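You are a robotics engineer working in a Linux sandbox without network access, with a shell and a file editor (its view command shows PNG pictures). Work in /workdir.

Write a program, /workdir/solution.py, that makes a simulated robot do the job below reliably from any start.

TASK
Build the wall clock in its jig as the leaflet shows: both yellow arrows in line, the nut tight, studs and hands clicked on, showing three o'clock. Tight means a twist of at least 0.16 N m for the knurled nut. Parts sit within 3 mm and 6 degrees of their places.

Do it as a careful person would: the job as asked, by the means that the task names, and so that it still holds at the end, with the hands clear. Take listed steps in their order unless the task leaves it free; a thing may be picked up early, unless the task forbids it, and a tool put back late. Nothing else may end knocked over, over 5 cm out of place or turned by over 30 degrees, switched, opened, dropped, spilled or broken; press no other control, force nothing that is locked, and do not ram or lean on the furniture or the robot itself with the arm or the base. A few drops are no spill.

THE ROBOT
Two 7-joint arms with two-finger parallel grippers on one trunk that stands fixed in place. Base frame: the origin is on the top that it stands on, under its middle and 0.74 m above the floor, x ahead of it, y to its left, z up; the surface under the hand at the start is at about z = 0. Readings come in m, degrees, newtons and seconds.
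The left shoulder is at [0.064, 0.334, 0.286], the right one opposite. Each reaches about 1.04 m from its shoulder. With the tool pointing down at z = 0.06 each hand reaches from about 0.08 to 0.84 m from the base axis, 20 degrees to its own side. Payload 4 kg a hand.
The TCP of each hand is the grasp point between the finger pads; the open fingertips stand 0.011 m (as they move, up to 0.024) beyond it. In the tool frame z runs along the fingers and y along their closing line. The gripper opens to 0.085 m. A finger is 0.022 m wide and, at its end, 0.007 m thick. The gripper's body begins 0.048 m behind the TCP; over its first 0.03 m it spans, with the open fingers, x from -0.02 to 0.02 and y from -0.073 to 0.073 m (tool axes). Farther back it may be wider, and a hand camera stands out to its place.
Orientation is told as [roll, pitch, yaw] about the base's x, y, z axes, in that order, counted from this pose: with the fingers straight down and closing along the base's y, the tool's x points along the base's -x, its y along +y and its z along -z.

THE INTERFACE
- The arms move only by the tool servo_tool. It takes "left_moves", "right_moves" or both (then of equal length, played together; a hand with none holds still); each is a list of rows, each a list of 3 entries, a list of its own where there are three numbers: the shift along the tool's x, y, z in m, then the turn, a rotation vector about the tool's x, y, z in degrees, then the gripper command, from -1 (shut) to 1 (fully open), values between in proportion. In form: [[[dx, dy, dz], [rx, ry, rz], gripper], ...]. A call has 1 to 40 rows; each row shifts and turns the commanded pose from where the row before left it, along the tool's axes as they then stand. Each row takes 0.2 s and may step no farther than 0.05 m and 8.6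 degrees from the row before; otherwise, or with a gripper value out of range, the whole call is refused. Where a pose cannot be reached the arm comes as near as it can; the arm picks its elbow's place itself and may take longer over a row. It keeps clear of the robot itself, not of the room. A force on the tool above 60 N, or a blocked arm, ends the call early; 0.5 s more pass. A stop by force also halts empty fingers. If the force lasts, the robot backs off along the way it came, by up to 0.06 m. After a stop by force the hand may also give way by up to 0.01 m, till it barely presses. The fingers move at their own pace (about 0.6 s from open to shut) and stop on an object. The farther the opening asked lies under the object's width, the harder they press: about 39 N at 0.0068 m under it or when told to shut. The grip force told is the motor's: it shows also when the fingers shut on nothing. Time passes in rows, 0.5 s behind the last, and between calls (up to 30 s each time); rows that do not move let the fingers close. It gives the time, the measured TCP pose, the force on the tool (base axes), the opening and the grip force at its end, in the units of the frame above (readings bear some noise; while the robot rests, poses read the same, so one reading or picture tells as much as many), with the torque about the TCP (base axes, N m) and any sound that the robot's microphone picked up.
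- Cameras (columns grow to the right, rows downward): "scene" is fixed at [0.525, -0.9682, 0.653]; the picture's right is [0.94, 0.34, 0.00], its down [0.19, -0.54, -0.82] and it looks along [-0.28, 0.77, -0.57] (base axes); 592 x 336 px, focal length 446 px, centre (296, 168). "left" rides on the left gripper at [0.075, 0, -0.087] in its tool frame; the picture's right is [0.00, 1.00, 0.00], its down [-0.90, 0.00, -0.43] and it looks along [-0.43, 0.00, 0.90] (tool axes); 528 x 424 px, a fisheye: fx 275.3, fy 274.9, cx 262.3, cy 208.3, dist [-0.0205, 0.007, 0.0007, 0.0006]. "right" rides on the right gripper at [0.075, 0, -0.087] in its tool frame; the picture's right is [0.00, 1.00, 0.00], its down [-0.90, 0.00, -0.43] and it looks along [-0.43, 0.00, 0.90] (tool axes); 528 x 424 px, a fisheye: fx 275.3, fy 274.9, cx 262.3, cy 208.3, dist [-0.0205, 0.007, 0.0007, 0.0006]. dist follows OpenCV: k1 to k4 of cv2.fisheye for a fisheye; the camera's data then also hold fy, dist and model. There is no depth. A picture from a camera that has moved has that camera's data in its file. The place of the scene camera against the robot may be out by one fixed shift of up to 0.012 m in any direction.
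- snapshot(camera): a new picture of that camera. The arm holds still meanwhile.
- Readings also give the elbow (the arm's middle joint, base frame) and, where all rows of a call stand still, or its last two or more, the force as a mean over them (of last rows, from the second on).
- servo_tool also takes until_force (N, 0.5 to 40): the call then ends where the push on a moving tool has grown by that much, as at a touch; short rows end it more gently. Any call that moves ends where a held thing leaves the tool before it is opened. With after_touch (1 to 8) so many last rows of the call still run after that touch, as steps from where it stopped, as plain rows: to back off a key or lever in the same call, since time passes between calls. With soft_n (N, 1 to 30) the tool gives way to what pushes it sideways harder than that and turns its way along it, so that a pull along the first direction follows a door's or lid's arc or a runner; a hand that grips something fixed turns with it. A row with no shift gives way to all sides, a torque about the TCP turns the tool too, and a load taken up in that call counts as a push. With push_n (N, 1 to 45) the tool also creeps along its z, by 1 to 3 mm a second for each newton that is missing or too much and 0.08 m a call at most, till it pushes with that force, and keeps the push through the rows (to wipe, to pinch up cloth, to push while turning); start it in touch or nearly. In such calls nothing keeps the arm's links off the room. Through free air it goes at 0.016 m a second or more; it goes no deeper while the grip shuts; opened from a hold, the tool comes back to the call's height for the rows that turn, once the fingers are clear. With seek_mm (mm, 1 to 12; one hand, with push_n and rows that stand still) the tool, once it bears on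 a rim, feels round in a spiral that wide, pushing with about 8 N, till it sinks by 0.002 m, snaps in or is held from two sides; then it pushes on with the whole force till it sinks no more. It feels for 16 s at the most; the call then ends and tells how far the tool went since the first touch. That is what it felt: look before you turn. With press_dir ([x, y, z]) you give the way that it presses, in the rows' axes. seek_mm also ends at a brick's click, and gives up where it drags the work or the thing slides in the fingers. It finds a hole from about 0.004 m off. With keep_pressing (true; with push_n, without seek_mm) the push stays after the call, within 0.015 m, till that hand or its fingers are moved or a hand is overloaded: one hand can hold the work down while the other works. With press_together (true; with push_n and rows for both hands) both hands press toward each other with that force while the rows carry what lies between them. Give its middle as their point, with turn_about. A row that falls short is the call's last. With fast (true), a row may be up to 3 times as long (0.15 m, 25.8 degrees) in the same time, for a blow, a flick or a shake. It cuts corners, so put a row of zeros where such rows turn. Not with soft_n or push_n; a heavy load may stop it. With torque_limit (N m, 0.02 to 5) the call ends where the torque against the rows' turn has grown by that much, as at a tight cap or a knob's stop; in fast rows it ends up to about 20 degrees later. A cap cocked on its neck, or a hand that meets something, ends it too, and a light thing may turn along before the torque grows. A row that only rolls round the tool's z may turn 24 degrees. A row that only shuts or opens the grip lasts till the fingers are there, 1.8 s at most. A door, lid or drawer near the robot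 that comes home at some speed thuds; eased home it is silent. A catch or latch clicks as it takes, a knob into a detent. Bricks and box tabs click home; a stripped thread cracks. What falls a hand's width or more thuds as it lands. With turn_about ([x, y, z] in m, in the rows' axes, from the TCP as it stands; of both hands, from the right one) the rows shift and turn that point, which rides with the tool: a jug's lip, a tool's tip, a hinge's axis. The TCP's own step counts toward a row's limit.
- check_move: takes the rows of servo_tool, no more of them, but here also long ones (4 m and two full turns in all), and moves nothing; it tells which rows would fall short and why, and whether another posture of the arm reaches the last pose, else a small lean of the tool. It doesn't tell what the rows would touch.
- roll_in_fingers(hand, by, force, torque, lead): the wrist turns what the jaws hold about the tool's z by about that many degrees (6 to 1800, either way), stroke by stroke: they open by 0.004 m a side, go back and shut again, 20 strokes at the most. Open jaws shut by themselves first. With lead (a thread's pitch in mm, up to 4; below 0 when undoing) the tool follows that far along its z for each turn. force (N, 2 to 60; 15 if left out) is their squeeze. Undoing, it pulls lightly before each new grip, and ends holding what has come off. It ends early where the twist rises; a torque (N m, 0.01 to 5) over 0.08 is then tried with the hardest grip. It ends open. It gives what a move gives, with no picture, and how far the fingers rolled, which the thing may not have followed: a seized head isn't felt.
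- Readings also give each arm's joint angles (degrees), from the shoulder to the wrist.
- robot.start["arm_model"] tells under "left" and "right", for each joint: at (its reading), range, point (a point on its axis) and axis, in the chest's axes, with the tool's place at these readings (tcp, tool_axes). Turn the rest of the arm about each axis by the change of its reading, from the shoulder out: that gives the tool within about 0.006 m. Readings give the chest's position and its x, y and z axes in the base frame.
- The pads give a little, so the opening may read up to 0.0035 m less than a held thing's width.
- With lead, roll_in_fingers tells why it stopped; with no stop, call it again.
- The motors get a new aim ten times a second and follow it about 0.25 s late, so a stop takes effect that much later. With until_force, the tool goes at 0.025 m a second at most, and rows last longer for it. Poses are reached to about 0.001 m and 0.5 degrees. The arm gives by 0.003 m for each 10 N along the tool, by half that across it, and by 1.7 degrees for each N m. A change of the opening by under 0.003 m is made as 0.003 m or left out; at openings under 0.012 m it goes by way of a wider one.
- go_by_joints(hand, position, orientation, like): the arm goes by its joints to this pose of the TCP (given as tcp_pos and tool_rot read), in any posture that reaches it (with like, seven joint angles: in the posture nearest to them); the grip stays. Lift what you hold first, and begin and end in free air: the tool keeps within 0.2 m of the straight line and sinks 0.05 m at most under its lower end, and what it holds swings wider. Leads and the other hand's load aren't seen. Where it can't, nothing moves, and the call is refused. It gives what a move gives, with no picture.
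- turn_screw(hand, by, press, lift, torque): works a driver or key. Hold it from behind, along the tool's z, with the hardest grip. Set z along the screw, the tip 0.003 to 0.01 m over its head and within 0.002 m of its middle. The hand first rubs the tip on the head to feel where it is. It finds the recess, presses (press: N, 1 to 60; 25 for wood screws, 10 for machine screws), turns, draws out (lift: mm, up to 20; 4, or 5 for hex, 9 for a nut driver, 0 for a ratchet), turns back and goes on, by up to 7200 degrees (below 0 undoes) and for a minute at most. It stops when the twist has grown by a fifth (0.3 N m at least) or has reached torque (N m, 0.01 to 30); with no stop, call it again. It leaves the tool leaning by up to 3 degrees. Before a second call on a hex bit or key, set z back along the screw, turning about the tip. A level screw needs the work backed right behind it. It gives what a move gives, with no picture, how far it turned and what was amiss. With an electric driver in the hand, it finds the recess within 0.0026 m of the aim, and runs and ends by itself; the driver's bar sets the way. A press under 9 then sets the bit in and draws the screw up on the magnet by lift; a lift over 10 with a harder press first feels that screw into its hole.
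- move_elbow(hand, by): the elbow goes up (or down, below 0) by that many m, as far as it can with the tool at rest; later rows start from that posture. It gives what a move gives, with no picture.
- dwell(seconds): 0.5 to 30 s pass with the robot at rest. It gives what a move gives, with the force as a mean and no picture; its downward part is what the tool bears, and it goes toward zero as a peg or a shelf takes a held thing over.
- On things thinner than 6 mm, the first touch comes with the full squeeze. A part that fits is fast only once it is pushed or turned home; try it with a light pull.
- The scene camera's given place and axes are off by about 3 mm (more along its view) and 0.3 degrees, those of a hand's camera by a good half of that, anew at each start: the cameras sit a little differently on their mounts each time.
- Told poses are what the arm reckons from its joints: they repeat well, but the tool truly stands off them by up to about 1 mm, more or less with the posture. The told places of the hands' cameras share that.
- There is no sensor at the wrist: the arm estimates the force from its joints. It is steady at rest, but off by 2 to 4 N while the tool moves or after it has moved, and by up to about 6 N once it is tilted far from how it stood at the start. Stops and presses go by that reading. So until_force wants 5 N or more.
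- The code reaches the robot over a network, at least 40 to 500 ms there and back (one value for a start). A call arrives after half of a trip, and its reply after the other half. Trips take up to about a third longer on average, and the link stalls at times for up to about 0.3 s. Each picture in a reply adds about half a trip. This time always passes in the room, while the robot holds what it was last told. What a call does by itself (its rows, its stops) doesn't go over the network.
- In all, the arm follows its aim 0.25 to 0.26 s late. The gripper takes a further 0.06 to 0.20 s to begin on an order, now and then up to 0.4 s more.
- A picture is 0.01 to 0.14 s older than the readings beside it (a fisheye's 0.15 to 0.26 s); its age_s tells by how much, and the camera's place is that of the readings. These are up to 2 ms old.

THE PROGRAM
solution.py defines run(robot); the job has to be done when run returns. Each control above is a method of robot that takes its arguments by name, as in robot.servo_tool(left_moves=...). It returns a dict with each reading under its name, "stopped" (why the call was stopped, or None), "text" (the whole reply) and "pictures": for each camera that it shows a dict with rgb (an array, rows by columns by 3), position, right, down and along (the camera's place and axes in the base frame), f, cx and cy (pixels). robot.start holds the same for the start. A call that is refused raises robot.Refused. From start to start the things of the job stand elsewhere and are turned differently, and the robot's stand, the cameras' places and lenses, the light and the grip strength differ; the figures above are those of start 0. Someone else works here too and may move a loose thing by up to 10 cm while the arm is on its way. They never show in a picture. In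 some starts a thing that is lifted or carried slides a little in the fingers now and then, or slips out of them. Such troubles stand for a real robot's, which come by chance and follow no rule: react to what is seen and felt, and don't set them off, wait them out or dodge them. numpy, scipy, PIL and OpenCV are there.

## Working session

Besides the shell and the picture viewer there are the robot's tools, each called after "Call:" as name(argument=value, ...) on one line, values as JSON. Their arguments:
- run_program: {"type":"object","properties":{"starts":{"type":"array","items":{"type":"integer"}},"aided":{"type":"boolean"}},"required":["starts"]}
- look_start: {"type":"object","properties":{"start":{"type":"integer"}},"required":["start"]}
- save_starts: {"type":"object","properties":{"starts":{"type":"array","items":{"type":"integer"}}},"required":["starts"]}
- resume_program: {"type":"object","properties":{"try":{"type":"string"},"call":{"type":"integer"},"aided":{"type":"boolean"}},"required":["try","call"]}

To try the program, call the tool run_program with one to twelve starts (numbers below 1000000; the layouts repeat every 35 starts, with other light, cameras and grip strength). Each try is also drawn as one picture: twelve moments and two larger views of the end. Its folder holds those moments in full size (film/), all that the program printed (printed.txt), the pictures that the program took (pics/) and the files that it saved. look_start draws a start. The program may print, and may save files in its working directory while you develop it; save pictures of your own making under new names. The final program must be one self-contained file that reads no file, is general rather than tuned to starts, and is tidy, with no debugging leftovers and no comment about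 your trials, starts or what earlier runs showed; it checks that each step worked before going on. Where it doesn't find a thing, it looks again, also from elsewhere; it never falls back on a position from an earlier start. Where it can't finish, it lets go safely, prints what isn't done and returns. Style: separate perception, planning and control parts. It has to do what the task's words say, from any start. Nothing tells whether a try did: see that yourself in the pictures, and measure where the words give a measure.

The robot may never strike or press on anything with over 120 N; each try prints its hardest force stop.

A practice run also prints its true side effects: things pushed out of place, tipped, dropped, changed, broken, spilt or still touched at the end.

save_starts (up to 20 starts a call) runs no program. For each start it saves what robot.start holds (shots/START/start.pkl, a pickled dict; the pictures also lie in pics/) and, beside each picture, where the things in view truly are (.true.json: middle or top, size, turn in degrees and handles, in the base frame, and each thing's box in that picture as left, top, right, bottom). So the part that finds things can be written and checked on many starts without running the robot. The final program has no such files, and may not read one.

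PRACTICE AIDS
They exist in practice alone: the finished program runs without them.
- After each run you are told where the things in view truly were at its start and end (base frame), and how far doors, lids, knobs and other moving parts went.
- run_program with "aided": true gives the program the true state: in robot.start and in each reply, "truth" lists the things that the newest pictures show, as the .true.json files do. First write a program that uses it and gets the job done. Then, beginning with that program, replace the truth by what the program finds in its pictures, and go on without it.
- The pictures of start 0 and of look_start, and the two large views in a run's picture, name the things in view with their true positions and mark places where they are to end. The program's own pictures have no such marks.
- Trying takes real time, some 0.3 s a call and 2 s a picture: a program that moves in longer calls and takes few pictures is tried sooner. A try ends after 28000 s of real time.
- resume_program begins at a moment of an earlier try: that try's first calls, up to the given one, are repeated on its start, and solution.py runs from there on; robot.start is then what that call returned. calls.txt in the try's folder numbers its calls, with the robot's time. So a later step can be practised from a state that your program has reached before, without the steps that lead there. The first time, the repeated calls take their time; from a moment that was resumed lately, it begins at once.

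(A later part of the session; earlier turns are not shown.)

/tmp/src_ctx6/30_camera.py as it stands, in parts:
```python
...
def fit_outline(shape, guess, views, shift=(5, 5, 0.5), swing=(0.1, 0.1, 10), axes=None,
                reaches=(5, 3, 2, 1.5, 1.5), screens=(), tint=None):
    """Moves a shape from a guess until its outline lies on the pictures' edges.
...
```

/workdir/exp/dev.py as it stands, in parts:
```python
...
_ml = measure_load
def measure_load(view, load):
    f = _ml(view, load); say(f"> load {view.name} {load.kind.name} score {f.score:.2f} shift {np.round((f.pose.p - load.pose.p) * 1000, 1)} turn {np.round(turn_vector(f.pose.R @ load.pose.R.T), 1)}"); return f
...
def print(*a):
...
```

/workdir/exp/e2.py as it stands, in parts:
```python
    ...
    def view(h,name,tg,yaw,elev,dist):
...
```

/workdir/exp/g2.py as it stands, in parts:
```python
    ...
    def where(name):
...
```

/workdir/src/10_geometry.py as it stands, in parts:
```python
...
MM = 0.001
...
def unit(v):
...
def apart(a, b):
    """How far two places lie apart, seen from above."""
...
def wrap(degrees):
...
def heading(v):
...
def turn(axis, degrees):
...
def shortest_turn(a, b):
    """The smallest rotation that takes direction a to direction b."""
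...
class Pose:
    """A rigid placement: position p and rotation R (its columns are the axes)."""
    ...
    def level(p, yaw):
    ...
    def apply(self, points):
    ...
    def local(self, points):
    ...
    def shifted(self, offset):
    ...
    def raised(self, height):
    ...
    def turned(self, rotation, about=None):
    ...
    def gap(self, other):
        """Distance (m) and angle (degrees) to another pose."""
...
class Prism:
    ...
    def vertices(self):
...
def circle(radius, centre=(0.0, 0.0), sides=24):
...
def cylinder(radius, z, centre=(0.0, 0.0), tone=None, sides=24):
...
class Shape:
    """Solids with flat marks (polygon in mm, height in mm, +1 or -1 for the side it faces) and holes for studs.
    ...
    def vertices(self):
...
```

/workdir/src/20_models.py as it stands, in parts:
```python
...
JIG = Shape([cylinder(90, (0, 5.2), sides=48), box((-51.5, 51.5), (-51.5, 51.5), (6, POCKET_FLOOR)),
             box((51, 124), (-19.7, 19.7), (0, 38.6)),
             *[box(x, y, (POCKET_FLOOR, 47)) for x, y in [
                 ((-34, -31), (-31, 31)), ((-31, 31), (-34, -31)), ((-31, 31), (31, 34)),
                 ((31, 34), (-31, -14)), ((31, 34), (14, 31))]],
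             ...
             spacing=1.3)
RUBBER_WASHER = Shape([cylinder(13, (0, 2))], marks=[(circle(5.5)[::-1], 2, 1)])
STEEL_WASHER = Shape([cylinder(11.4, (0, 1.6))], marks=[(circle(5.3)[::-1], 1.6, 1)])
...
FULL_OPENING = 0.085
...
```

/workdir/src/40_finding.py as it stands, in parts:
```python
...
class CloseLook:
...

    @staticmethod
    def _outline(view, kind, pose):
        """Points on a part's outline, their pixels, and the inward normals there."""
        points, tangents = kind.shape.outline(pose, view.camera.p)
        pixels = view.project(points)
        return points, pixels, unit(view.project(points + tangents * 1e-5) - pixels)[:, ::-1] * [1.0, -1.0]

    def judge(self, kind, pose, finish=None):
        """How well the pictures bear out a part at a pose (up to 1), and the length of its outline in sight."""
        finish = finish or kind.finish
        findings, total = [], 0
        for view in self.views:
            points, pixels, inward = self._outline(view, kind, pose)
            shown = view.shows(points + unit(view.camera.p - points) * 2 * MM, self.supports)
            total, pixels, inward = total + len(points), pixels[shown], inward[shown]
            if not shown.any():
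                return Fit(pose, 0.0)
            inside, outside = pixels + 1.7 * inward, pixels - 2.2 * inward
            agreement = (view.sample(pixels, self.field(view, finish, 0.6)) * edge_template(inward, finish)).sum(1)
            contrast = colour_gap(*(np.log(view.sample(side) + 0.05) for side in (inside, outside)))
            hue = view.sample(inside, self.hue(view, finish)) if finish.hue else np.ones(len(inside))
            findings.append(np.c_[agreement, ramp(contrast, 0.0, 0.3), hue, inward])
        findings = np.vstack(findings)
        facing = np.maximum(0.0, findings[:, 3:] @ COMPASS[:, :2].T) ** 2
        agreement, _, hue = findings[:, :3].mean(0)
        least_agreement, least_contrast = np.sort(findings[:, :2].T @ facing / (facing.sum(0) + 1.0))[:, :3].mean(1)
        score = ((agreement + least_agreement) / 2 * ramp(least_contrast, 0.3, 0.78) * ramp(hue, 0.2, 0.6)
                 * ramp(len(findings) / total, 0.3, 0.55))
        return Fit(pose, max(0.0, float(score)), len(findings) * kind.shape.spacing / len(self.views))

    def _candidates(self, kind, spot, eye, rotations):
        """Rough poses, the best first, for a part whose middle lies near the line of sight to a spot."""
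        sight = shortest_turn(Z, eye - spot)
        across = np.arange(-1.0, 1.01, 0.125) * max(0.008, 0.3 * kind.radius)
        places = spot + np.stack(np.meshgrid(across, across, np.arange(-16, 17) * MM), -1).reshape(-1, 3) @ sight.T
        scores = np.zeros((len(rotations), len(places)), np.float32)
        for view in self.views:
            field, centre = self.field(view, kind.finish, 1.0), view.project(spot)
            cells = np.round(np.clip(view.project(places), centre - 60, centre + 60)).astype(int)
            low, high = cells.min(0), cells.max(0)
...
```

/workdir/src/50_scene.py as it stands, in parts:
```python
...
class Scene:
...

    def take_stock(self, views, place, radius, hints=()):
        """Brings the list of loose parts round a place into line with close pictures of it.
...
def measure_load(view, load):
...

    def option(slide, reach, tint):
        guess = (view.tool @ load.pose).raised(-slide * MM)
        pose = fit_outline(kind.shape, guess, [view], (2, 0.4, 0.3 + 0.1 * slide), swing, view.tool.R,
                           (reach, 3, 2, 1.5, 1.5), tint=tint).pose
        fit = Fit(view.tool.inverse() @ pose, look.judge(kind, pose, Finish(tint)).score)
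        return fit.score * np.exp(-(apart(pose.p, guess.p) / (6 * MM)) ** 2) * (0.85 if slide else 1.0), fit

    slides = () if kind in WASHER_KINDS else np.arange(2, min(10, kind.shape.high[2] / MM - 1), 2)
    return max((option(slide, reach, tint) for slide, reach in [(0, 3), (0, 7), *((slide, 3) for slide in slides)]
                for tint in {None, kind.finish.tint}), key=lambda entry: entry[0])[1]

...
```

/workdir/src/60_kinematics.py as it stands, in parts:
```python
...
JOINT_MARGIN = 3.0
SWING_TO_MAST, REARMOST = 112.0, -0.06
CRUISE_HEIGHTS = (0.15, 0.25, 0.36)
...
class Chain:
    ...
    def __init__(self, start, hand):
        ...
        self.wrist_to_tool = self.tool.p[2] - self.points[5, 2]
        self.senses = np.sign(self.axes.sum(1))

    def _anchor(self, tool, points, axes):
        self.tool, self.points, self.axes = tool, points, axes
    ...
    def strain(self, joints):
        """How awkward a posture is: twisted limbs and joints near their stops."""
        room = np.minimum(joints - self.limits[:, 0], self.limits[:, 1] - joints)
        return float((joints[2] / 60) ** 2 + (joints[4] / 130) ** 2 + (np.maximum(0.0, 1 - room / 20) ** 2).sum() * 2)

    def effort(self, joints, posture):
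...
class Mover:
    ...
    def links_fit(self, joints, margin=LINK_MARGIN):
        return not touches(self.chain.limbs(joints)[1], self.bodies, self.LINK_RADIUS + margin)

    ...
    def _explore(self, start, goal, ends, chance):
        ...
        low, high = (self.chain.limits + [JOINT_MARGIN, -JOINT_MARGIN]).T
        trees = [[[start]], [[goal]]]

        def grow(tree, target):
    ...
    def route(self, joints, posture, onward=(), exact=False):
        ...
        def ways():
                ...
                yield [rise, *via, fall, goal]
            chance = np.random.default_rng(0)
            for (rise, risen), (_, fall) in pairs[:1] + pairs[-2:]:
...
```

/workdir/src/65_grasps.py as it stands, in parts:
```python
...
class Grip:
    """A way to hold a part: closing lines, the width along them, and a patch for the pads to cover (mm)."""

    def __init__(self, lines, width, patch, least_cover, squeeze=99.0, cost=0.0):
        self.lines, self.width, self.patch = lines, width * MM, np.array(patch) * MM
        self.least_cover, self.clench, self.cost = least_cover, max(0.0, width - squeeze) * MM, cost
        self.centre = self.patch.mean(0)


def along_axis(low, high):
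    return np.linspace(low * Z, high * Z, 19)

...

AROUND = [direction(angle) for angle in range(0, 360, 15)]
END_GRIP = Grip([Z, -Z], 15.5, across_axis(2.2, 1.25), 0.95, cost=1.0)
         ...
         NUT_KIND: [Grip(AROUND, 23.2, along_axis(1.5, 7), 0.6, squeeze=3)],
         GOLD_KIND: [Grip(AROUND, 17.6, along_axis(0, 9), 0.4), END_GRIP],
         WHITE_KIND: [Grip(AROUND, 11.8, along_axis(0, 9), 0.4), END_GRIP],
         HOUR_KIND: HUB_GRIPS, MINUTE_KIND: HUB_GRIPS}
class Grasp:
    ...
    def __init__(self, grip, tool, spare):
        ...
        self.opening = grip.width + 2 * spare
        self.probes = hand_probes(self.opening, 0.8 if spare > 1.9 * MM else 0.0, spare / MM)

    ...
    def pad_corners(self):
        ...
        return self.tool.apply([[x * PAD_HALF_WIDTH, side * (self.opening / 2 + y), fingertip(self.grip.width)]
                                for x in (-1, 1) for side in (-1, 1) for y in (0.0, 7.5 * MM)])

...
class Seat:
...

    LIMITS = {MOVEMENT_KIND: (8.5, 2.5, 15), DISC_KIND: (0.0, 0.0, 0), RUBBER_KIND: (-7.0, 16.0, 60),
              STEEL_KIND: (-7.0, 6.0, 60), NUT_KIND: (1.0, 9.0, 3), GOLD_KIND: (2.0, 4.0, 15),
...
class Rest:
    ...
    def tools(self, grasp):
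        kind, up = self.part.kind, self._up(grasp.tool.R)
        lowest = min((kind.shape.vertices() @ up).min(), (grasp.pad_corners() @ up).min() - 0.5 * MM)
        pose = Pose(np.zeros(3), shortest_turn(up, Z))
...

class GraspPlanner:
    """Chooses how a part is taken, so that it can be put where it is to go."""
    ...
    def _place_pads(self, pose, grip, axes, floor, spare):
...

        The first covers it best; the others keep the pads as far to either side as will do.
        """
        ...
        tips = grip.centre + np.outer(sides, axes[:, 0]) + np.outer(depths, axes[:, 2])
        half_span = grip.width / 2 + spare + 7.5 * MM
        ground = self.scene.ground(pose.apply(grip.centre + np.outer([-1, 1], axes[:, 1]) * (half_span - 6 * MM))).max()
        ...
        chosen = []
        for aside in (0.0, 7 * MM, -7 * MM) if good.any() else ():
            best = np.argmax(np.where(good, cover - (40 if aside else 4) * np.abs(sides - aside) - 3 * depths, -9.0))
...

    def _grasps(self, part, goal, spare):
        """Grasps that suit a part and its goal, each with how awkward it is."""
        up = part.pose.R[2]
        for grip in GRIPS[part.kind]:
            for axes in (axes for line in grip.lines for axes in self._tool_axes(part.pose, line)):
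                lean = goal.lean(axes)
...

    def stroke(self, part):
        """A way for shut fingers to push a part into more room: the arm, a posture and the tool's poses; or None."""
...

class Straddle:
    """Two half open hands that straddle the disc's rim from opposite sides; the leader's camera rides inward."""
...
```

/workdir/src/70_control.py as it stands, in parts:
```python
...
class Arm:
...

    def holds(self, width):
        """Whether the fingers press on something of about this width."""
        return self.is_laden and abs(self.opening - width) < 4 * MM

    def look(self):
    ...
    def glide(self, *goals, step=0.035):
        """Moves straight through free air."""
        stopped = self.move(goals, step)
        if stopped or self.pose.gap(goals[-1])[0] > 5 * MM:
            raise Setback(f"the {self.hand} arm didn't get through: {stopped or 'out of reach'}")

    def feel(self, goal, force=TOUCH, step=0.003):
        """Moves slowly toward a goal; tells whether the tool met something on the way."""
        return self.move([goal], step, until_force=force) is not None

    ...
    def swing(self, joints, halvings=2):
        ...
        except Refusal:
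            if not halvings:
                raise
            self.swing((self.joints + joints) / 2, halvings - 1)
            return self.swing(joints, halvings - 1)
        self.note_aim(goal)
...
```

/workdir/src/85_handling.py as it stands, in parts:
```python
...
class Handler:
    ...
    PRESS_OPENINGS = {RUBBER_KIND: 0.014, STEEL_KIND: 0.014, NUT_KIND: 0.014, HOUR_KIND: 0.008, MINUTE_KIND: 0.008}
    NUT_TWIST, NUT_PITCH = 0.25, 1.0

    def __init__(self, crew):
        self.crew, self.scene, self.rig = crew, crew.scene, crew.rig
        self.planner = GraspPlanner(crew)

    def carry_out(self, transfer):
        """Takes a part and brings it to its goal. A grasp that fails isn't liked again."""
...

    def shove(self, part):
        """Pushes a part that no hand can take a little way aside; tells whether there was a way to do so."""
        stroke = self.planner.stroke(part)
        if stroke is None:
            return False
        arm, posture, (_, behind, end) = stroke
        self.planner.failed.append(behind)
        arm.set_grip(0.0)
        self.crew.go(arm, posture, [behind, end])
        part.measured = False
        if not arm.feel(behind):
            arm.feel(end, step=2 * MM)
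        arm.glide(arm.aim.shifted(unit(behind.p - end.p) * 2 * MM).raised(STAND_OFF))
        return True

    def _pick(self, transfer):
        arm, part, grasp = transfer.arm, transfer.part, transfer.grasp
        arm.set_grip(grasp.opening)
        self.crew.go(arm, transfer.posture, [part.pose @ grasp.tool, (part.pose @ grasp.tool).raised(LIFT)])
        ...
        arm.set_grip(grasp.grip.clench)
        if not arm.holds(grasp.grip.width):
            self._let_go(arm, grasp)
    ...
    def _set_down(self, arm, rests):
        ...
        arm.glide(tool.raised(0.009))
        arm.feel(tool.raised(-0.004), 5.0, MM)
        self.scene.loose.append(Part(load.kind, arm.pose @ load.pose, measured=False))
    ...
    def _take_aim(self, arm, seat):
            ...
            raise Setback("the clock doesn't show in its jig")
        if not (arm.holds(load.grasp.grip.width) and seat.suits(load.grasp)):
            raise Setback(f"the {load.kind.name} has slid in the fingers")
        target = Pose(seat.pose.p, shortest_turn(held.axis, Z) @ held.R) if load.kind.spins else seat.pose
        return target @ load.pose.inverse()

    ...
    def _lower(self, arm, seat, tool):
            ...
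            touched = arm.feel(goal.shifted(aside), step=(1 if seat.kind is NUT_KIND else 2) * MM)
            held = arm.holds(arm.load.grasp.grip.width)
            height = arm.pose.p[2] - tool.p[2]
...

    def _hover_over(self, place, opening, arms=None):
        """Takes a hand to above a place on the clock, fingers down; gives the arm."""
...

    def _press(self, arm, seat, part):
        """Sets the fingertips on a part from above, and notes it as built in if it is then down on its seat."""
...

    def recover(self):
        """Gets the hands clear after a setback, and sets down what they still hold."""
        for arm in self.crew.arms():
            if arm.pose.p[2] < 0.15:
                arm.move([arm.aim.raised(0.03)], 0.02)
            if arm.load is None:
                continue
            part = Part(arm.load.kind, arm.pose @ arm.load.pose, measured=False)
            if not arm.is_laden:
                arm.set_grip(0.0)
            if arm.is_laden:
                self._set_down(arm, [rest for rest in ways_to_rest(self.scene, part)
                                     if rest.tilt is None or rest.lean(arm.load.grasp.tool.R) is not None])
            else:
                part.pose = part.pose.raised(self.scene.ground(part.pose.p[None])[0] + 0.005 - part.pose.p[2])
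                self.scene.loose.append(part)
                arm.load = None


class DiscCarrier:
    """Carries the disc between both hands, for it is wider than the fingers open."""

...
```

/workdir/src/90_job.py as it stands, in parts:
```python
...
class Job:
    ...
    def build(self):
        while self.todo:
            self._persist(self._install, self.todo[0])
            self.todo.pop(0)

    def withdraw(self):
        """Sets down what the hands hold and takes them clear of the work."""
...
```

```bash
cd /workdir; python3 - <<'E'
exec(open('/workdir/tools/ed.py').read())
# --- grips
sub('65','''    """A way to hold a part: closing lines, the width along them, and a patch for the pads to cover (mm)."""

    def __init__(self, lines, width, patch, least_cover, squeeze=99.0, cost=0.0):
        self.lines, self.width, self.patch = lines, width * MM, np.array(patch) * MM
        self.least_cover, self.clench, self.cost = least_cover, max(0.0, width - squeeze) * MM, cost
        self.centre = self.patch.mean(0)
''','''    """A way to hold a part: closing lines, the width along them, and a patch for the pads to cover (mm).

    Play is how much narrower the part may get by turning as the pads close.
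    """

    def __init__(self, lines, width, patch, least_cover, squeeze=99.0, cost=0.0, play=0.0):
        self.lines, self.width, self.patch = lines, width * MM, np.array(patch) * MM
        self.least_cover, self.clench, self.cost = least_cover, max(0.0, width - squeeze) * MM, cost
        self.centre, self.play = self.patch.mean(0), play * MM
''')
sub('65','''AROUND = [direction''','''def skew_grips(shape):
    """Grips at a slant to a stud's axis, which are good only for fetching it out of a nook."""
    head, _, height = shape.high / MM
    for angle in (15, 30, 45, 60, 75, 105, 120, 135, 150, 165):
        line = turn(X, angle) @ Y
        extent = shape.vertices() @ line / MM
        shift = line * ((extent.min() + extent.max()) / 2 - line[2] * height / 2)
        yield Grip([line, -line], np.ptp(extent), across_axis(1.5, height / 2) + shift, 0.95,
                   cost=4.0 - 2 * abs(angle - 90) / 90, play=np.ptp(extent) - min(2 * head, END_GRIP.width / MM) + 0.1)


AROUND = [direction''')
sub('65','''[Grip(AROUND, 17.6, along_axis(0, 9), 0.4), END_GRIP],''','''[Grip(AROUND, 17.6, along_axis(0, 9), 0.4), END_GRIP, *skew_grips(GOLD_STUD)],''')
sub('65','''[Grip(AROUND, 11.8, along_axis(0, 9), 0.4), END_GRIP],''','''[Grip(AROUND, 11.8, along_axis(0, 9), 0.4), END_GRIP, *skew_grips(WHITE_STUD)],''')
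sub('65','''        self.probes = hand_probes(self.opening, 0.8 if spare > 1.9 * MM else 0.0, spare / MM)''',
'''        self.probes = hand_probes(self.opening, 0.8 if spare > 1.9 * MM else 0.0, round((spare + grip.play / 2) / MM, 1))''')
sub('65','''        for grip in GRIPS[part.kind]:
            for axes''','''        for grip in (grip for grip in GRIPS[part.kind] if not grip.play or goal.tilt is None):
            for axes''')
sub('65','''    LIMITS = {MOVEMENT_KIND''','''    tilt = 0
    LIMITS = {MOVEMENT_KIND''')
sub('65','''        for aside in (0.0, 7 * MM, -7 * MM) if good.any() else ():''','''        for aside in np.array([0.0, 7.5, -7.5, 4.0, -4.0]) * MM if good.any() else ():''')
sub('65','''(grasp.pad_corners() @ up).min() - 0.5 * MM)''','''(grasp.pad_corners() @ up).min() - 1.5 * MM)''')
sub('65','''for y in (0.0, 7.5 * MM)])''','''for y in (0.0, 7.2 * MM)])''')
sub('65','''half_span = grip.width / 2 + spare + 7.5 * MM''','''half_span = grip.width / 2 + spare + 7.2 * MM''')
# --- shunned postures
sub('60','''        self.senses = np.sign(self.axes.sum(1))
''','''        self.senses = np.sign(self.axes.sum(1))
        self.shunned = []
''')
sub('60','''        """How awkward a posture is: twisted limbs and joints near their stops."""
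        room = np.minimum(joints - self.limits[:, 0], self.limits[:, 1] - joints)
        return float((joints[2] / 60) ** 2 + (joints[4] / 130) ** 2 + (np.maximum(0.0, 1 - room / 20) ** 2).sum() * 2)
''','''        """How awkward a posture is: twisted limbs, joints near their stops, or trouble with one like it."""
        room = np.minimum(joints - self.limits[:, 0], self.limits[:, 1] - joints)
        twist = np.array([max(0.0, joints[0] - 65) / 40, joints[2] / 60, joints[4] / 130, 0.7 * (joints[5] < 10)])
        troubles = sum(np.abs(joints - other)[:6].max() < 20 for other, _ in self.shunned)
        return float(twist @ twist + 2 * (np.maximum(0.0, 1 - room / 20) ** 2).sum() + 1.5 * troubles)

    def shun(self, joints, here):
        """Notes a posture that the robot didn't go into from another."""
        self.shunned.append((joints, min(12.0, np.abs(joints - here)[:6].max() / 2)))

    def is_shunned(self, joints):
        return any(np.abs(joints - other)[:6].max() < radius for other, radius in self.shunned)
''')
sub('60','''        return not touches(self.chain.limbs(joints)[1], self.bodies, self.LINK_RADIUS + margin)''',
'''        return not (self.chain.is_shunned(joints)
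                    or touches(self.chain.limbs(joints)[1], self.bodies, self.LINK_RADIUS + margin))''')
sub('60','''        trees = [[[start]], [[goal]]]
''','''        low[1] = min(FARTHEST_LEAN_BACK, start[1], goal[1])
        trees = [[[start]], [[goal]]]
''')
sub('60','''SWING_TO_MAST, REARMOST = 112.0, -0.06''','''SWING_TO_MAST, FARTHEST_LEAN_BACK, REARMOST = 112.0, -35.0, -0.06''')
sub('60','''chance = np.random.default_rng(0)''','''chance = np.random.default_rng(len(self.chain.shunned))''')
sub('70','''            if not halvings:
                raise
''','''            if not halvings:
                self.chain.shun(joints, self.joints)
                raise
''')
sub('70','''        stopped = self.move(goals, step)
        if stopped or self.pose.gap(goals[-1])[0] > 5 * MM:
            raise Setback(f"the {self.hand} arm didn't get through: {stopped or 'out of reach'}")
''','''        stopped = self.move(goals, step)
        if stopped:
            raise Setback(f"the {self.hand} arm didn't get through: {stopped}")
        if self.pose.gap(goals[-1])[0] > 5 * MM:
            self.chain.shun((self.chain.follow(self.joints, goals[-1:]) or [self.joints])[-1], self.joints)
            raise Setback(f"the {self.hand} arm fell short")
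''')
sub('70','''    def holds(self, width):
        """Whether the fingers press on something of about this width."""
        return self.is_laden and abs(self.opening - width) < 4 * MM
''','''    def holds(self, grip):
        """Whether the fingers press on something as wide as they should in a grip."""
        return self.is_laden and -grip.play - 2.2 * MM < self.opening - grip.width < 2.2 * MM
''')
sub('85','arm.holds(grasp.grip.width)','arm.holds(grasp.grip)')
sub('85','arm.holds(load.grasp.grip.width)','arm.holds(load.grasp.grip)')
sub('85','arm.holds(arm.load.grasp.grip.width)','arm.holds(arm.load.grasp.grip)')
sub('85','arm.feel(tool.raised(-0.004), 5.0, MM)','arm.feel(tool.raised(-0.005), 5.0, MM)')
E
grep -n "holds(" src/*.py tools/*.py exp/dev.py | cut -c1-120; for s in 032_start1*; do :; done; python3 - <<'E'
import re,glob,collections
W=collections.defaultdict(list)
for f in glob.glob('/workdir/runs/03[12]_*/log.txt'):
    L=open(f,errors='ignore').read().split('\n'); cur=None
    for l in L:
        m=re.match(r'> move (.*?)@.* w ([\d.]+)',l)
        if m: cur=(m[1],float(m[2])); n=0; continue
        if l.startswith(('==','> stock','> shove','!!')): cur=None
        m=re.search(r' w=([\d.]+) g=([\d.]+)',l)
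        if cur and m and float(m[2])>3 and n==0 and float(m[1])>0.001: W[cur].append(round(float(m[1])*1000-cur[1],1)); n=1
for k,v in sorted(W.items()): v=sorted(v); print(k,len(v),v[:3],v[-4:])
E
```

```text
src/70_control.py:77:    def holds(self, grip):
src/85_handling.py:66:        if not arm.holds(grasp.grip):
src/85_handling.py:116:        if not (arm.holds(load.grasp.grip) and seat.suits(load.grasp)):
src/85_handling.py:151:            held = arm.holds(arm.load.grasp.grip)
('gold stud', 17.6) 41 [-5.6, -3.6, -0.5] [0.4, 0.5, 0.5, 0.5]
('hour hand', 14.0) 5 [-0.3, -0.1, -0.1] [-0.1, -0.1, 0.1, 0.3]
('knurled nut', 23.2) 10 [-0.1, -0.1, 0.0] [0.5, 0.5, 0.5, 0.9]
('minute hand', 14.0) 5 [-0.1, 0.0, 0.1] [0.0, 0.1, 0.1, 0.1]
('movement', 55.6) 10 [0.3, 0.3, 0.3] [0.4, 0.4, 0.4, 0.5]
('rubber washer', 26.0) 9 [-0.9, -0.8, -0.8] [-0.5, -0.5, -0.4, -0.4]
('steel washer', 22.8) 9 [-1.5, -1.5, -1.5] [-0.4, -0.1, 0.1, 0.1]
('white stud', 11.8) 180 [-0.7, -0.6, -0.3] [0.7, 0.7, 0.7, 5.8]
('white stud', 15.5) 12 [0.4, 0.4, 0.4] [0.6, 0.6, 1.0, 1.0]
```

```bash
cd /workdir; cat > tools/nooks.py <<'E'
"""feasibility of taking every truth-listed stud near the jig (alone beside the fixtures)"""
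exec(open('/workdir/tools/dev.py').read())
import json,time
def things(L):
    seen={}
    for f in glob.glob(f'/workdir/shots/{L}/pics/*.true.json'):
        t=json.load(open(f)); t=t.get('things',t) if isinstance(t,dict) else t
        for x in t: seen[(x['name'],tuple(np.round(x['centre'],3)))]=x
    return list(seen.values())
for L in map(int,sys.argv[1:]):
    r='032_start'+('114' if L in(9,11,21) else '108' if L in(2,3,12,14,24,33) else '105')
    first=int(sorted(glob.glob(f'/workdir/runs/{r}/state*'))[0][-8:-4]); cr=crew_of(r,first); sc=cr.scene; J=sc.jig
    sc.fixtures=[(JIG,J)]; sc.built=[]
    for x in things(L):
        if 'stud' not in x['name']: continue
        c=np.array(x['centre']); u=J.local(c)*1000
        if np.hypot(*u[:2])>125: continue
        k=WHITE_KIND if 'white' in x['name'] else GOLD_KIND
        out=[]
        for back in ((0,180) if 20<x['tilt']<160 else (0,)):
            R=turn(Z,x['yaw']+back)@turn(Y,x['tilt']); p=Part(k,sc.settled(k,Pose(c-R@k.middle,R))); sc.loose=[p]; pl=GraspPlanner(cr); t0=time.process_time()
            er=[(p,leaflet_steps(sc)[0])][:0]+sorted([(p,rest) for rest in ways_to_rest(sc,p)],key=lambda e:e[1].tilt is None)
            t=pl.transfer(er)
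            out.append((f"rest {t.goal.tilt} {t.arm.hand[0]} c{t.cost:.1f} sp{t.grasp.spare*1000:.1f} w{t.grasp.grip.width*1000:.1f}" if t else f"NONE shove={pl.stroke(p) is not None}")+f" {time.process_time()-t0:.0f}s")
        print(L,k.name[0],np.round(u).astype(int),x['tilt'],round(wrap(x['yaw']-J.yaw)),' | '.join(out),flush=True)
E
nproc; export OMP_NUM_THREADS=1; (for a in "1 2 6 7" "8 12 13 14" "16 17 19 21" "23 24 26 31 34"; do timeout 560 python3 tools/nooks.py $a > "/tmp/nk_${a// /_}.txt" 2>&1 & done; wait); cat /tmp/nk_*.txt | cut -c1-150
```

```text
2
16 w [-99  10   6] 90 177 rest None l c1.6 sp6.0 w11.8 3s | rest None l c2.6 sp6.0 w11.8 3s
16 w [111  31   6] 90 -99 rest None r c3.5 sp6.0 w13.8 2s | rest 0 r c4.7 sp6.0 w11.8 1s
17 w [-64   5  12] 90 -145 NONE shove=False 19s | rest None l c8.5 sp1.5 w13.8 12s
17 w [-115    5    6] 90 -30 rest None l c1.2 sp6.0 w11.8 2s | rest None l c1.2 sp6.0 w11.8 2s
17 w [114 -50   6] 90 -11 rest None r c0.8 sp6.0 w11.8 2s | rest None r c0.8 sp6.0 w11.8 2s
19 g [ -16 -115    7] 44 -180 rest 0 r c1.8 sp6.0 w17.6 1s | rest 0 r c1.7 sp6.0 w17.6 1s
19 w [63 57 12] 90 -48 rest None r c3.7 sp6.0 w16.6 3s | rest None r c4.7 sp6.0 w16.6 5s
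21 w [-8 61 12] 90 -4 NONE shove=True 20s | NONE shove=True 20s
1 g [-116  -46    8] 0 -18 rest 0 l c1.2 sp6.0 w17.6 2s
1 w [  -1 -112    8] 107 -34 rest None r c0.7 sp6.0 w11.8 1s | rest None r c1.5 sp6.0 w11.8 1s
2 g [-63 -24  14] 0 -167 NONE shove=True 40s
2 w [13 70 12] 90 -76 NONE shove=True 22s | rest 0 r c10.9 sp1.5 w11.8 1s
6 w [  16 -102    6] 90 -81 rest None r c0.3 sp6.0 w11.8 1s | rest None r c0.3 sp6.0 w11.8 1s
6 w [ 64 -35  12] 90 1 NONE shove=False 19s | NONE shove=False 19s
7 w [ 14 -87  12] 90 24 rest None r c0.5 sp6.0 w11.8 1s | rest None r c0.5 sp6.0 w11.8 1s
23 w [-98  36   8] 180 132 rest 90 l c5.5 sp6.0 w11.8 3s
23 g [  2 -64  14] 0 -180 rest 0 r c1.2 sp6.0 w17.6 2s
23 w [-17  84  12] 90 154 rest None r c1.5 sp6.0 w15.5 1s | rest None r c0.6 sp6.0 w11.8 1s
24 w [ 81 -90   6] 90 -106 rest 0 r c4.2 sp6.0 w11.8 1s | rest 0 r c6.1 sp2.0 w11.8 1s
24 w [-13 122   6] 90 8 rest None l c0.5 sp6.0 w11.8 1s | rest 0 l c5.8 sp3.5 w11.8 1s
24 g [-20 -68  14] 0 -42 rest 0 l c5.6 sp1.5 w17.6 14s
24 w [ 67 -48  12] 90 -23 rest 0 r c4.9 sp6.0 w11.8 1s | rest None l c1.7 sp6.0 w11.8 1s
26 w [21 63 12] 90 90 NONE shove=False 19s | NONE shove=False 18s
31 g [-65  11  14] 0 -35 rest 0 l c6.2 sp1.5 w17.6 14s
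34 g [-13  71  14] 0 -2 rest 0 r c1.5 sp6.0 w17.6 3s
34 w [101  58   6] 90 -137 rest None r c0.5 sp6.0 w11.8 1s | rest None r c0.4 sp6.0 w11.8 2s
8 w [110 -52   6] 90 -130 rest None r c0.4 sp6.0 w11.8 2s | rest None r c0.4 sp6.0 w11.8 1s
8 w [ -9 -60  12] 90 54 NONE shove=True 22s | NONE shove=True 22s
12 w [-73 -76   8] 180 -119 rest 90 r c4.1 sp6.0 w11.8 4s
12 w [  0 -67  12] 90 -88 rest 0 r c4.1 sp6.0 w11.8 1s | rest None l c0.8 sp3.5 w11.8 1s
13 w [-98 -43   8] 180 -140 rest 90 r c3.5 sp6.0 w11.8 2s
13 g [94 40  8] 0 129 rest 0 r c0.2 sp6.0 w17.6 1s
13 w [-48 107   6] 90 -89 rest None r c1.0 sp6.0 w11.8 2s | rest None r c1.0 sp6.0 w11.8 2s
14 w [-102  -28    6] 90 -123 rest 0 r c6.0 sp6.0 w11.8 0s | rest None l c0.3 sp6.0 w11.8 1s
14 w [109  32   6] 90 -160 rest None l c4.9 sp6.0 w17.4 5s | rest None l c4.2 sp6.0 w16.6 3s
```

```bash
cd /workdir; python3 - <<'E'
exec(open('/workdir/tools/ed.py').read())
between('65','        The first covers it best;','    def _grasps(self','''        The first covers it best; the others keep the pads as far to either side, or as high, as will do.
        """
        sides, depths = self.SIDES.ravel(), self.DEPTHS.ravel()
        patch = (grip.patch - grip.centre) @ axes
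        beside = np.abs(patch[:, :1] - sides) < PAD_HALF_WIDTH - 2 * MM
        cover, sure_cover = ((beside & (patch[:, 2:] < depths - slack)).mean(0) for slack in (0.0, 1.2 * MM))
        tips = grip.centre + np.outer(sides, axes[:, 0]) + np.outer(depths, axes[:, 2])
        half_span = grip.width / 2 + spare + 7.2 * MM
        ground = self.scene.ground(pose.apply(grip.centre + np.outer([-1, 1], axes[:, 1]) * (half_span - 6 * MM))).max()

        def lowest(up):
            return tips @ up - abs(axes[:, 0] @ up) * PAD_HALF_WIDTH - abs(axes[:, 1] @ up) * half_span

        free = (lowest(Z) >= floor - 1e-6) & (lowest(pose.R[2]) + pose.p[2] >= ground + PAD_CLEARANCE - 1e-6)
        chosen = {}
        for toll, merit, good in ((0.0, cover - 3 * depths, free & (cover >= grip.least_cover)),
                                  (0.6, -20 * depths, free & (sure_cover >= grip.least_cover))):
            for aside in np.array([0.0, 7.5, -7.5, 4.0, -4.0]) * MM if good.any() else ():
                best = np.argmax(np.where(good, merit - (40 if aside or toll else 4) * np.abs(sides - aside), -9.0))
                if all(abs(sides[best] - sides[other]) > 2.5 * MM or depths[other] - depths[best] > 1.2 * MM
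                       for other in chosen):
                    chosen[best] = 2 * (1 - cover[best]) + toll + bool(chosen)
        return [(cost, Pose(tips[best] - axes[:, 2] * fingertip(grip.width), axes)) for best, cost in chosen.items()]

''')
between('65','    def stroke(self','class Straddle','''    @staticmethod
    def _pushes(part, target, way, probes):
        """Strokes (first and last pose) with which the sides of shut fingers push a part along a way."""
        for lean, depth, aside, spin in itertools.product((0, 20, -20), (4, 1.5), (0, 6, -6), (0, 90, 180, 270)):
            axes = tool_down(heading(way) + spin, lean)
            tool = Pose(target + np.cross(Z, way) * aside * MM - axes[:, 2] * fingertip(0.0), axes)
            tool = tool.raised(target[2] - depth * MM - tool.apply(probes)[:, 2].min())
            while touches(tool.apply(probes), [part.body], 1.5 * MM):
                tool = tool.shifted(-way * 2 * MM)
            yield tool, tool.shifted(way * (SHOVE + 3 * MM))

    def _rolls(self, part, target, way):
        """Strokes with which shut fingertips, set on a lying stud, roll it along a way at half their pace."""
        if part.kind not in STUD_KINDS or abs(part.pose.tilt - 90) > 25 or abs(way @ part.pose.axis) > 0.2:
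            return
        top = target + Z * (part.kind.shape.high[0] + fingertip(0.0))
        spins = [heading(way) + spin for spin in (0, 180)] + [self.scene.jig.yaw + spin for spin in (0, 90, 180, 270)]
        for behind, aside, spin in itertools.product((7, 4, 1, -2), (0, 4, -4, 8, -8), spins):
            tool = Pose(top + (np.cross(Z, way) * aside - way * behind) * MM, tool_down(spin))
            track = np.abs(tool.local(top - np.outer(np.arange(20), way) * MM)[:, :2])
            covered = np.cumprod((track < [PAD_HALF_WIDTH - 1.5 * MM, 6 * MM]).all(1)).sum() - 1
            if covered >= 4:
                yield tool, tool.shifted(way * 2 * covered * MM)

    def stroke(self, part):
        """A way for shut fingers to move a part into more room: the arm, a posture and the tool's poses; or None."""
        target, probes = part.pose.apply(GRIPS[part.kind][0].centre), hand_probes(0.0, 1.0)
        movers = [(arm, self.crew.planner(arm, but=part)) for arm in self.crew.arms()]
        for way in self._ways_out(part, target):
            for first, last in itertools.chain(self._pushes(part, target, way, probes), self._rolls(part, target, way)):
                path = [first.raised(STAND_OFF), first, last]
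                for arm, mover in movers if not self._stigma(first) else ():
                    posture = mover.posture_for(path[0], path[1:]) if mover.hand_passes(path, 0.0, probes) else None
                    if posture is not None:
                        return arm, posture, path
        return None


''')
sub('85','''        if not arm.feel(behind):
            arm.feel(end, step=2 * MM)
        arm.glide(arm.aim.shifted(unit(behind.p - end.p) * 2 * MM).raised(STAND_OFF))
''','''        on_top = touches(first.apply(hand_probes(0.0, 0.0)), [part.body], 1.4 * MM) or part.covers(
            first.p - Z * fingertip(0.0), first.p)
        arm.feel(first.raised(-0.003 * on_top), step=2 * MM)
        if abs(arm.pose.p[2] - first.p[2]) < 2.5 * MM:
            arm.feel(arm.aim.shifted(last.p - first.p), 8.0, 2 * MM)
        arm.glide(arm.aim.raised(0.003).shifted(unit(first.p - last.p) * 1.5 * MM), arm.aim.raised(STAND_OFF))
''')
sub('85','''        arm, posture, (_, behind, end) = stroke
        self.planner.failed.append(behind)
''','''        arm, posture, (_, first, last) = stroke
        self.planner.failed.append(first)
''')
sub('85','[behind, end])','[first, last])')
E
sed -i 's/f"NONE shove={pl.stroke(p) is not None}"/"NONE "+(lambda s: s and "shove "+str([np.round(J.local(q.p-Z*fingertip(0))*1000).astype(int).tolist() for q in s[2][1:]]) or "none")(pl.stroke(p))/; s/if np.hypot(\*u\[:2\])>125/if np.hypot(*u[:2])>float(os.environ.get("RM",125))/; s/^import json,time/import json,time,os/' tools/nooks.py; rm /tmp/nk_*; export OMP_NUM_THREADS=1 RM=80; (for a in "2 6 17 31" "8 21 24 26"; do timeout 570 python3 tools/nooks.py $a > "/tmp/nk_${a// /_}.txt" 2>&1 & done; wait); cat /tmp/nk_*.txt | cut -c1-170; grep -a "STOP\|stopped in row" runs/033_start0/log.txt | head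 -2 | cut -c1-200
```

```text
2 g [-63 -24  14] 0 -167 rest 0 l c7.1 sp1.5 w17.6 27s
2 w [13 70 12] 90 -76 rest None l c7.7 sp1.5 w11.8 10s | rest 0 r c10.9 sp1.5 w11.8 1s
6 w [ 64 -35  12] 90 1 NONE shove [[67, -33, 17], [67, -53, 17]] 15s | NONE shove [[64, -37, 17], [64, -45, 17]] 17s
17 w [-64   5  12] 90 -145 NONE none 18s | rest None l c8.5 sp1.5 w13.8 11s
31 g [-65  11  14] 0 -35 rest 0 l c6.2 sp1.5 w17.6 27s
8 w [ -9 -60  12] 90 54 NONE shove [[-11, -64, 17], [-1, -70, 17]] 17s | NONE shove [[-14, -65, 17], [0, -79, 17]] 12s
21 w [-8 61 12] 90 -4 NONE shove [[-9, 64, 17], [-5, 76, 17]] 13s | NONE shove [[-15, 64, 17], [-12, 76, 17]] 14s
24 g [-20 -68  14] 0 -42 rest 0 l c5.6 sp1.5 w17.6 23s
26 w [21 63 12] 90 90 NONE shove [[22, 66, 17], [2, 66, 17]] 18s | NONE none 17s
  #28 servo_tool {'until_force': 6.0} t=71.4 r n=26 p=[ 412.3 -144.1   68.9] r=[0.0, -0.1, 114.8] F=[1.8, -1.1, 2.1] w=0.0 g=29.0 q=[ 29  32   2 114  -2  33 -91] stopped in row 9 (right hand): the for
     TEXT stopped in row 9 (right hand): the force on the tool changed by as much as was asked; the commanded pose now lies on the row's line, as far along as the tool got
```

```bash
cd /workdir; python3 - <<'E'
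exec(open('/workdir/tools/ed.py').read())
sub('65','''        """Strokes (first and last pose) with which''','''        """Strokes with which''')
sub('65','yield tool, tool.shifted(way * (SHOVE + 3 * MM))','yield Stroke(tool, way * (SHOVE + 3 * MM), 0.0)')
sub('65','abs(way @ part.pose.axis) > 0.2:','abs(way @ part.pose.axis) > 0.65:')
between('65','        for behind, aside, spin in itertools.product((7','class Straddle','''        crest = top + np.outer([-3, 0, 3], part.pose.axis) * MM
        for behind, aside, spin in itertools.product((7, 4, 1, -2, -4), (0, 3, -3, 6, -6, 9, -9), spins):
            tool = Pose(top + (np.cross(Z, way) * aside - way * behind) * MM, tool_down(spin))
            under = [(np.abs(tool.local(crest - way * step * MM)[:, :2]) < [10 * MM, 6.5 * MM]).all(1).any()
                     for step in range(20)]
            if all(under[:4]):
                yield Stroke(tool, way * 2 * (np.cumprod(under).sum() - 1) * MM, 1 * MM)

    def stroke(self, part):
        """A way for shut fingers to move a part into more room: the arm, its posture and the stroke; or None."""
        target = part.pose.apply(GRIPS[part.kind][0].centre)
        movers = [(arm, self.crew.planner(arm, but=part)) for arm in self.crew.arms()]
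        for margin, way in itertools.product((1.0, 0.2), self._ways_out(part, target)):
            probes = hand_probes(0.0, margin)
            for stroke in itertools.chain(self._pushes(part, target, way, probes), self._rolls(part, target, way)):
                path = [stroke.start.raised(STAND_OFF), stroke.start, stroke.start.shifted(stroke.way)]
                for arm, mover in movers if not self._stigma(stroke.start) else ():
                    posture = mover.posture_for(path[0], path[1:]) if mover.hand_passes(path, 0.0, probes) else None
                    if posture is not None:
                        return arm, posture, stroke
        return None


''')
sub('65','''class GraspPlanner:''','''class Stroke(typing.NamedTuple):
    """Where shut fingers are set, how they then move, and how far (m) they press down meanwhile."""
    start: Pose
    way: np.ndarray
    press: float


class GraspPlanner:''')
between('85','    def shove(self','    def _pick(','''    def shove(self, part):
        """Moves a part that no hand can take a little way aside; tells whether there was a way to do so."""
        plan = self.planner.stroke(part)
        if plan is None:
            return False
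        arm, posture, (start, way, press) = plan
        self.planner.failed.append(start)
        arm.set_grip(0.0)
        self.crew.go(arm, posture, [start, start.shifted(way)])
        part.measured = False
        arm.feel(start.raised(-3 * press), step=2 * MM)
        if arm.pose.p[2] - start.p[2] < 2.5 * MM:
            arm.move([arm.aim.raised(-press), arm.aim.raised(-press).shifted(way)], 2 * MM, until_force=10.0)
        clear = arm.aim.raised(3 * press).shifted(-unit(way) * 1.5 * MM)
        arm.glide(clear, clear.raised(STAND_OFF))
        return True

''')
# --- last resort for a load; a blocked lift
between('85','    def recover(self):','class DiscCarrier','''    def recover(self):
        """Gets the hands clear after a setback, and sets down what they still hold."""
        for arm in self.crew.arms():
            if arm.pose.p[2] < 0.15 and arm.feel(arm.aim.raised(0.03), 15.0, 0.01) and arm.is_laden:
                arm.set_grip(min(FULL_OPENING, arm.opening + 0.004))
                arm.move([arm.aim.raised(0.04)], 0.02)
            if arm.load is None:
                continue
            part = Part(arm.load.kind, arm.pose @ arm.load.pose, measured=False)
            if not arm.is_laden:
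                arm.set_grip(0.0)
            if arm.is_laden:
                rests = [*ways_to_rest(self.scene, part), Rest(self.scene, part, arm.load.grasp.slant)]
                self._set_down(arm, [rest for rest in rests if rest.lean(arm.load.grasp.tool.R) is not None])
            else:
                part.pose = part.pose.raised(self.scene.ground(part.pose.p[None])[0] + 0.005 - part.pose.p[2])
                self.scene.loose.append(part)
                arm.load = None


''')
# --- studs that stand askew, hands that have turned
between('85','    def _hover_over(self','    def _press(self','''    def _hover_over(self, place, opening, arms=None, yaw=None):
        """Takes a hand to above a place on the clock, fingers down, with its x along a yaw if given; gives the arm."""
        def moves(arm):
            for side in arm.pose.yaw + np.array([0, 45, -45, 90, -90, 135, -135, 180]) if yaw is None else (yaw, yaw + 180):
                tool = Pose(place + Z * fingertip(opening), tool_down(side))
                yield [tool.raised(0.04), tool.raised(0.015)]

        arm, posture, move = self.crew.easiest(moves, arms, clearance=0.0)
        arm.set_grip(opening)
        self.crew.go(arm, posture, move[1:])
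        self.scene.refit_clock(self.crew.look(arm))
        return arm

    def finish(self, seat, part):
        """Brings home a part that already stands on its seat."""
        part.measured = seat.on_shaft
        if seat.kind is NUT_KIND:
            arm = self._hover_over(part.pose.p, 0.035, [self.crew.right])
            self._straddle_nut(arm)
            return self._tighten(arm, seat, part)
        if seat.kind in STUD_KINDS and any(self._straighten(seat, seat.pose.yaw + spin) for spin in (0, 90)):
            return self._build_in(part, seat.pose)
        arm = self._hover_over(part.pose.p + Z * seat.kind.shape.high[2], self.PRESS_OPENINGS.get(seat.kind, 0.0))
        self._press(arm, seat, part)

    def _grip_on_seat(self, seat, height, yaw):
        """Grips a part that stands on its seat, with the fingertips so high above that; gives the arm."""
        width = GRIPS[seat.kind][0].width
        arm = self._hover_over(seat.pose.p + Z * height, width + 0.01, yaw=yaw)
        tool = Pose(seat.pose.p + Z * (height + fingertip(width)), tool_down(arm.pose.yaw))
        arm.glide(tool.raised(0.03), tool.raised(0.012))
        arm.feel(tool)
        arm.set_grip(0.0)
        return arm

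    def _draw_back(self, arm):
        arm.set_grip(arm.opening + 0.01)
        arm.glide(arm.aim.raised(0.04))

    def _straighten(self, seat, yaw):
        """Grips a stud in its hole, which sets it straight between the pads, and pushes it; tells whether it clicked."""
        arm = self._grip_on_seat(seat, 7 * MM, yaw)
        if arm.holds(GRIPS[seat.kind][0]):
            arm.feel(arm.aim.raised(-self.OVERTRAVEL), self.PUSH, 2 * MM)
        clicked = heard_snap(self.rig.readings)
        self._draw_back(arm)
        return clicked

    def set_hand(self, seat):
        """Looks where a hand on the shaft points and turns it by its hub if need be; tells whether it is right."""
        hand = next(part for part in self.scene.built if part.kind is seat.kind)
        views = self.crew.look_at(seat.pose.apply(X * 0.015), Finder.FROM_NEAR, spin=next(self.spins))
        self.scene.refit_clock(views[0])
        fit = self.scene.find_hand(seat.kind, seat.pose, views)
        if fit.score < 0.7 * seat.kind.least_score:
            raise Setback(f"the {seat.name} doesn't show on the shaft")
        hand.pose, error = Pose.level(seat.pose.p, fit.pose.yaw), wrap(fit.pose.yaw - seat.pose.yaw)
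        if abs(error) < self.HAND_TOLERANCE:
            return True
        arm = self._grip_on_seat(seat, 2.5 * MM, hand.pose.yaw)
        if arm.holds(GRIPS[seat.kind][0]):
            arm.move([arm.aim.turned(turn(Z, -error), arm.aim.p)], 0.01)
        self._draw_back(arm)
        return False

''')
sub('85','''    NUT_TWIST, NUT_PITCH = 0.25, 1.0
''','''    NUT_TWIST, NUT_PITCH = 0.25, 1.0
    HAND_TOLERANCE = 2.2
''')
sub('85','''        self.planner = GraspPlanner(crew)
''','''        self.planner = GraspPlanner(crew)
        self.spins = itertools.cycle((0.0, 0.0, 100.0))
''')
sub('85','''        target = Pose(seat.pose.p, shortest_turn(held.axis, Z) @ held.R) if load.kind.spins else seat.pose
''','''        place = find_hole(view, seat.pose, [(load.kind.shape, held)]) if load.kind in STUD_KINDS else seat.pose.p
        target = Pose(place, shortest_turn(held.axis, Z) @ held.R) if load.kind.spins else seat.pose
''')
sub('20','''RUBBER_WASHER = Shape(''','''HOLE_RING = Shape([cylinder(4.8, (-0.02, 0))], marks=[(circle(3.3, sides=16)[::-1], 0, 1)], spacing=0.7)
RUBBER_WASHER = Shape(''')
sub('50','''    def take_stock(self''','''    def find_hand(self, kind, seat, views):
        """The best fit for a hand on its seat, whichever way it points."""
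        look = CloseLook(views, [body for body in self.supports() if body[0] is not kind.shape])
        guesses = [seat @ Pose.level(Z * 0, yaw) for yaw in range(-42, 43, 3)]
        return max((look.judge(kind, fit_outline(kind.shape, guess, views, (0.7, 0.7, 0.3), (0.3, 0.3, 4),
                                                 screens=look.supports, tint=kind.finish.tint).pose)
                    for guess in guesses), key=lambda fit: fit.score)

    def take_stock(self''')
sub('50','''def measure_load(view, load):''','''def find_hole(view, seat, screens):
    """The middle of the hole at a stud's seat, as far as a picture shows it better than the whole disc does."""
    fit = fit_outline(HOLE_RING, seat, [view], (1, 1, 0.05), (0.01,) * 3, reaches=(3, 2, 1.5, 1.5), screens=screens)
    return fit.pose.p if fit.score > 0.33 and fit.length > 35 and apart(fit.pose.p, seat.p) < 1.6 * MM else seat.p


def measure_load(view, load):''')
sub('50','''    def option(slide, reach, tint):
        guess = (view.tool @ load.pose).raised(-slide * MM)
''','''    def option(slide, spin, reach, tint):
        guess = (view.tool @ load.pose @ Pose.level(Z * 0, spin)).raised(-slide * MM)
''')
sub('50','''* (0.85 if slide else 1.0), fit''','''* (0.85 if slide or spin else 1.0), fit''')
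sub('50','''    return max((option(slide, reach, tint) for slide, reach in [(0, 3), (0, 7), *((slide, 3) for slide in slides)]
                for tint in {None, kind.finish.tint}), key=lambda entry: entry[0])[1]''',
'''    spins = (-12, -8, -4, 4, 8, 12) if kind in HAND_KINDS else ()
    starts = [(0, 0, 3), (0, 0, 7), *((slide, 0, 3) for slide in slides), *((0, spin, 3) for spin in spins)]
    return max((option(*start, tint) for start in starts for tint in {None, kind.finish.tint}),
               key=lambda entry: entry[0])[1]''')
sub('90','''            self._persist(self._install, self.todo[0])
''','''            self._persist(self._install, self.todo[0])
            if self.todo[0].kind in HAND_KINDS:
                self._persist(self.handler.set_hand, self.todo[0])
''')
E
cat > /tmp/t4.py <<'E'
exec(open('/workdir/tools/dev.py').read())
for s,n in ((105,982),(109,909),(112,837),(116,1009),(105,964),(109,893),(112,822)):
    r=f'032_start{s}'; sc=state(r,n); J=sc.jig; v=recview(r,f'v{n:04d}'); seats=leaflet_steps(sc)
    for seat in seats[-2:]:
        if not any(p.kind is seat.kind for p in sc.built): sc.built.append(Part(seat.kind,seat.pose))
    sc.refit_clock(v); T={x['name'][:4]:wrap(x['yaw']-J.yaw+90) for x in tr(v) if np.array(x['centre'])[2]>0.07 or 'pour' in x['name']}
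    out=[]
    for seat in seats[-2:]:
        f=sc.find_hand(seat.kind,seat.pose,[v]); out.append(f"{seat.name[:4]} s{f.score:.2f} L{f.length:.0f} yaw {wrap(f.pose.yaw-seat.pose.yaw):.1f} true {T.get(seat.name[:4],99)-T['pour']:.0f}")
    print(s,n,out)
E
export OMP_NUM_THREADS=1 RM=80; sed -i 's/for q in s\[2\]\[1:\]/for q in (s[2].start,s[2].start.shifted(s[2].way))/' tools/nooks.py; (timeout 500 python3 tools/nooks.py 17 26 > /tmp/nk.txt 2>&1 &  python3 /tmp/t4.py; wait); cat /tmp/nk.txt | cut -c1-170
```

```text
105 982 ['hour s0.69 L100 yaw 1.3 true 0', 'minu s0.65 L160 yaw 6.8 true 5']
109 909 ['hour s0.68 L105 yaw 6.8 true 5', 'minu s0.67 L160 yaw 0.3 true -1']
112 837 ['hour s0.59 L94 yaw -0.0 true -1', 'minu s0.60 L166 yaw -6.6 true -7']
116 1009 ['hour s0.63 L93 yaw -1.1 true 1', 'minu s0.61 L166 yaw -2.2 true 0']
105 964 ['hour s0.00 L0 yaw -42.0 true 0', 'minu s0.00 L0 yaw -42.0 true 101']
109 893 ['hour s0.00 L0 yaw -42.0 true 5', 'minu s0.00 L0 yaw -42.0 true 100']
112 822 ['hour s0.00 L0 yaw -42.0 true -1', 'minu s0.00 L0 yaw -42.0 true 100']
17 w [-64   5  12] 90 -145 NONE none 32s | rest None l c8.5 sp1.5 w13.8 12s
26 w [21 63 12] 90 90 NONE shove [[19, 67, 17], [4, 76, 17]] 14s | NONE shove [[19, 64, 17], [10, 69, 17]] 16s
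```

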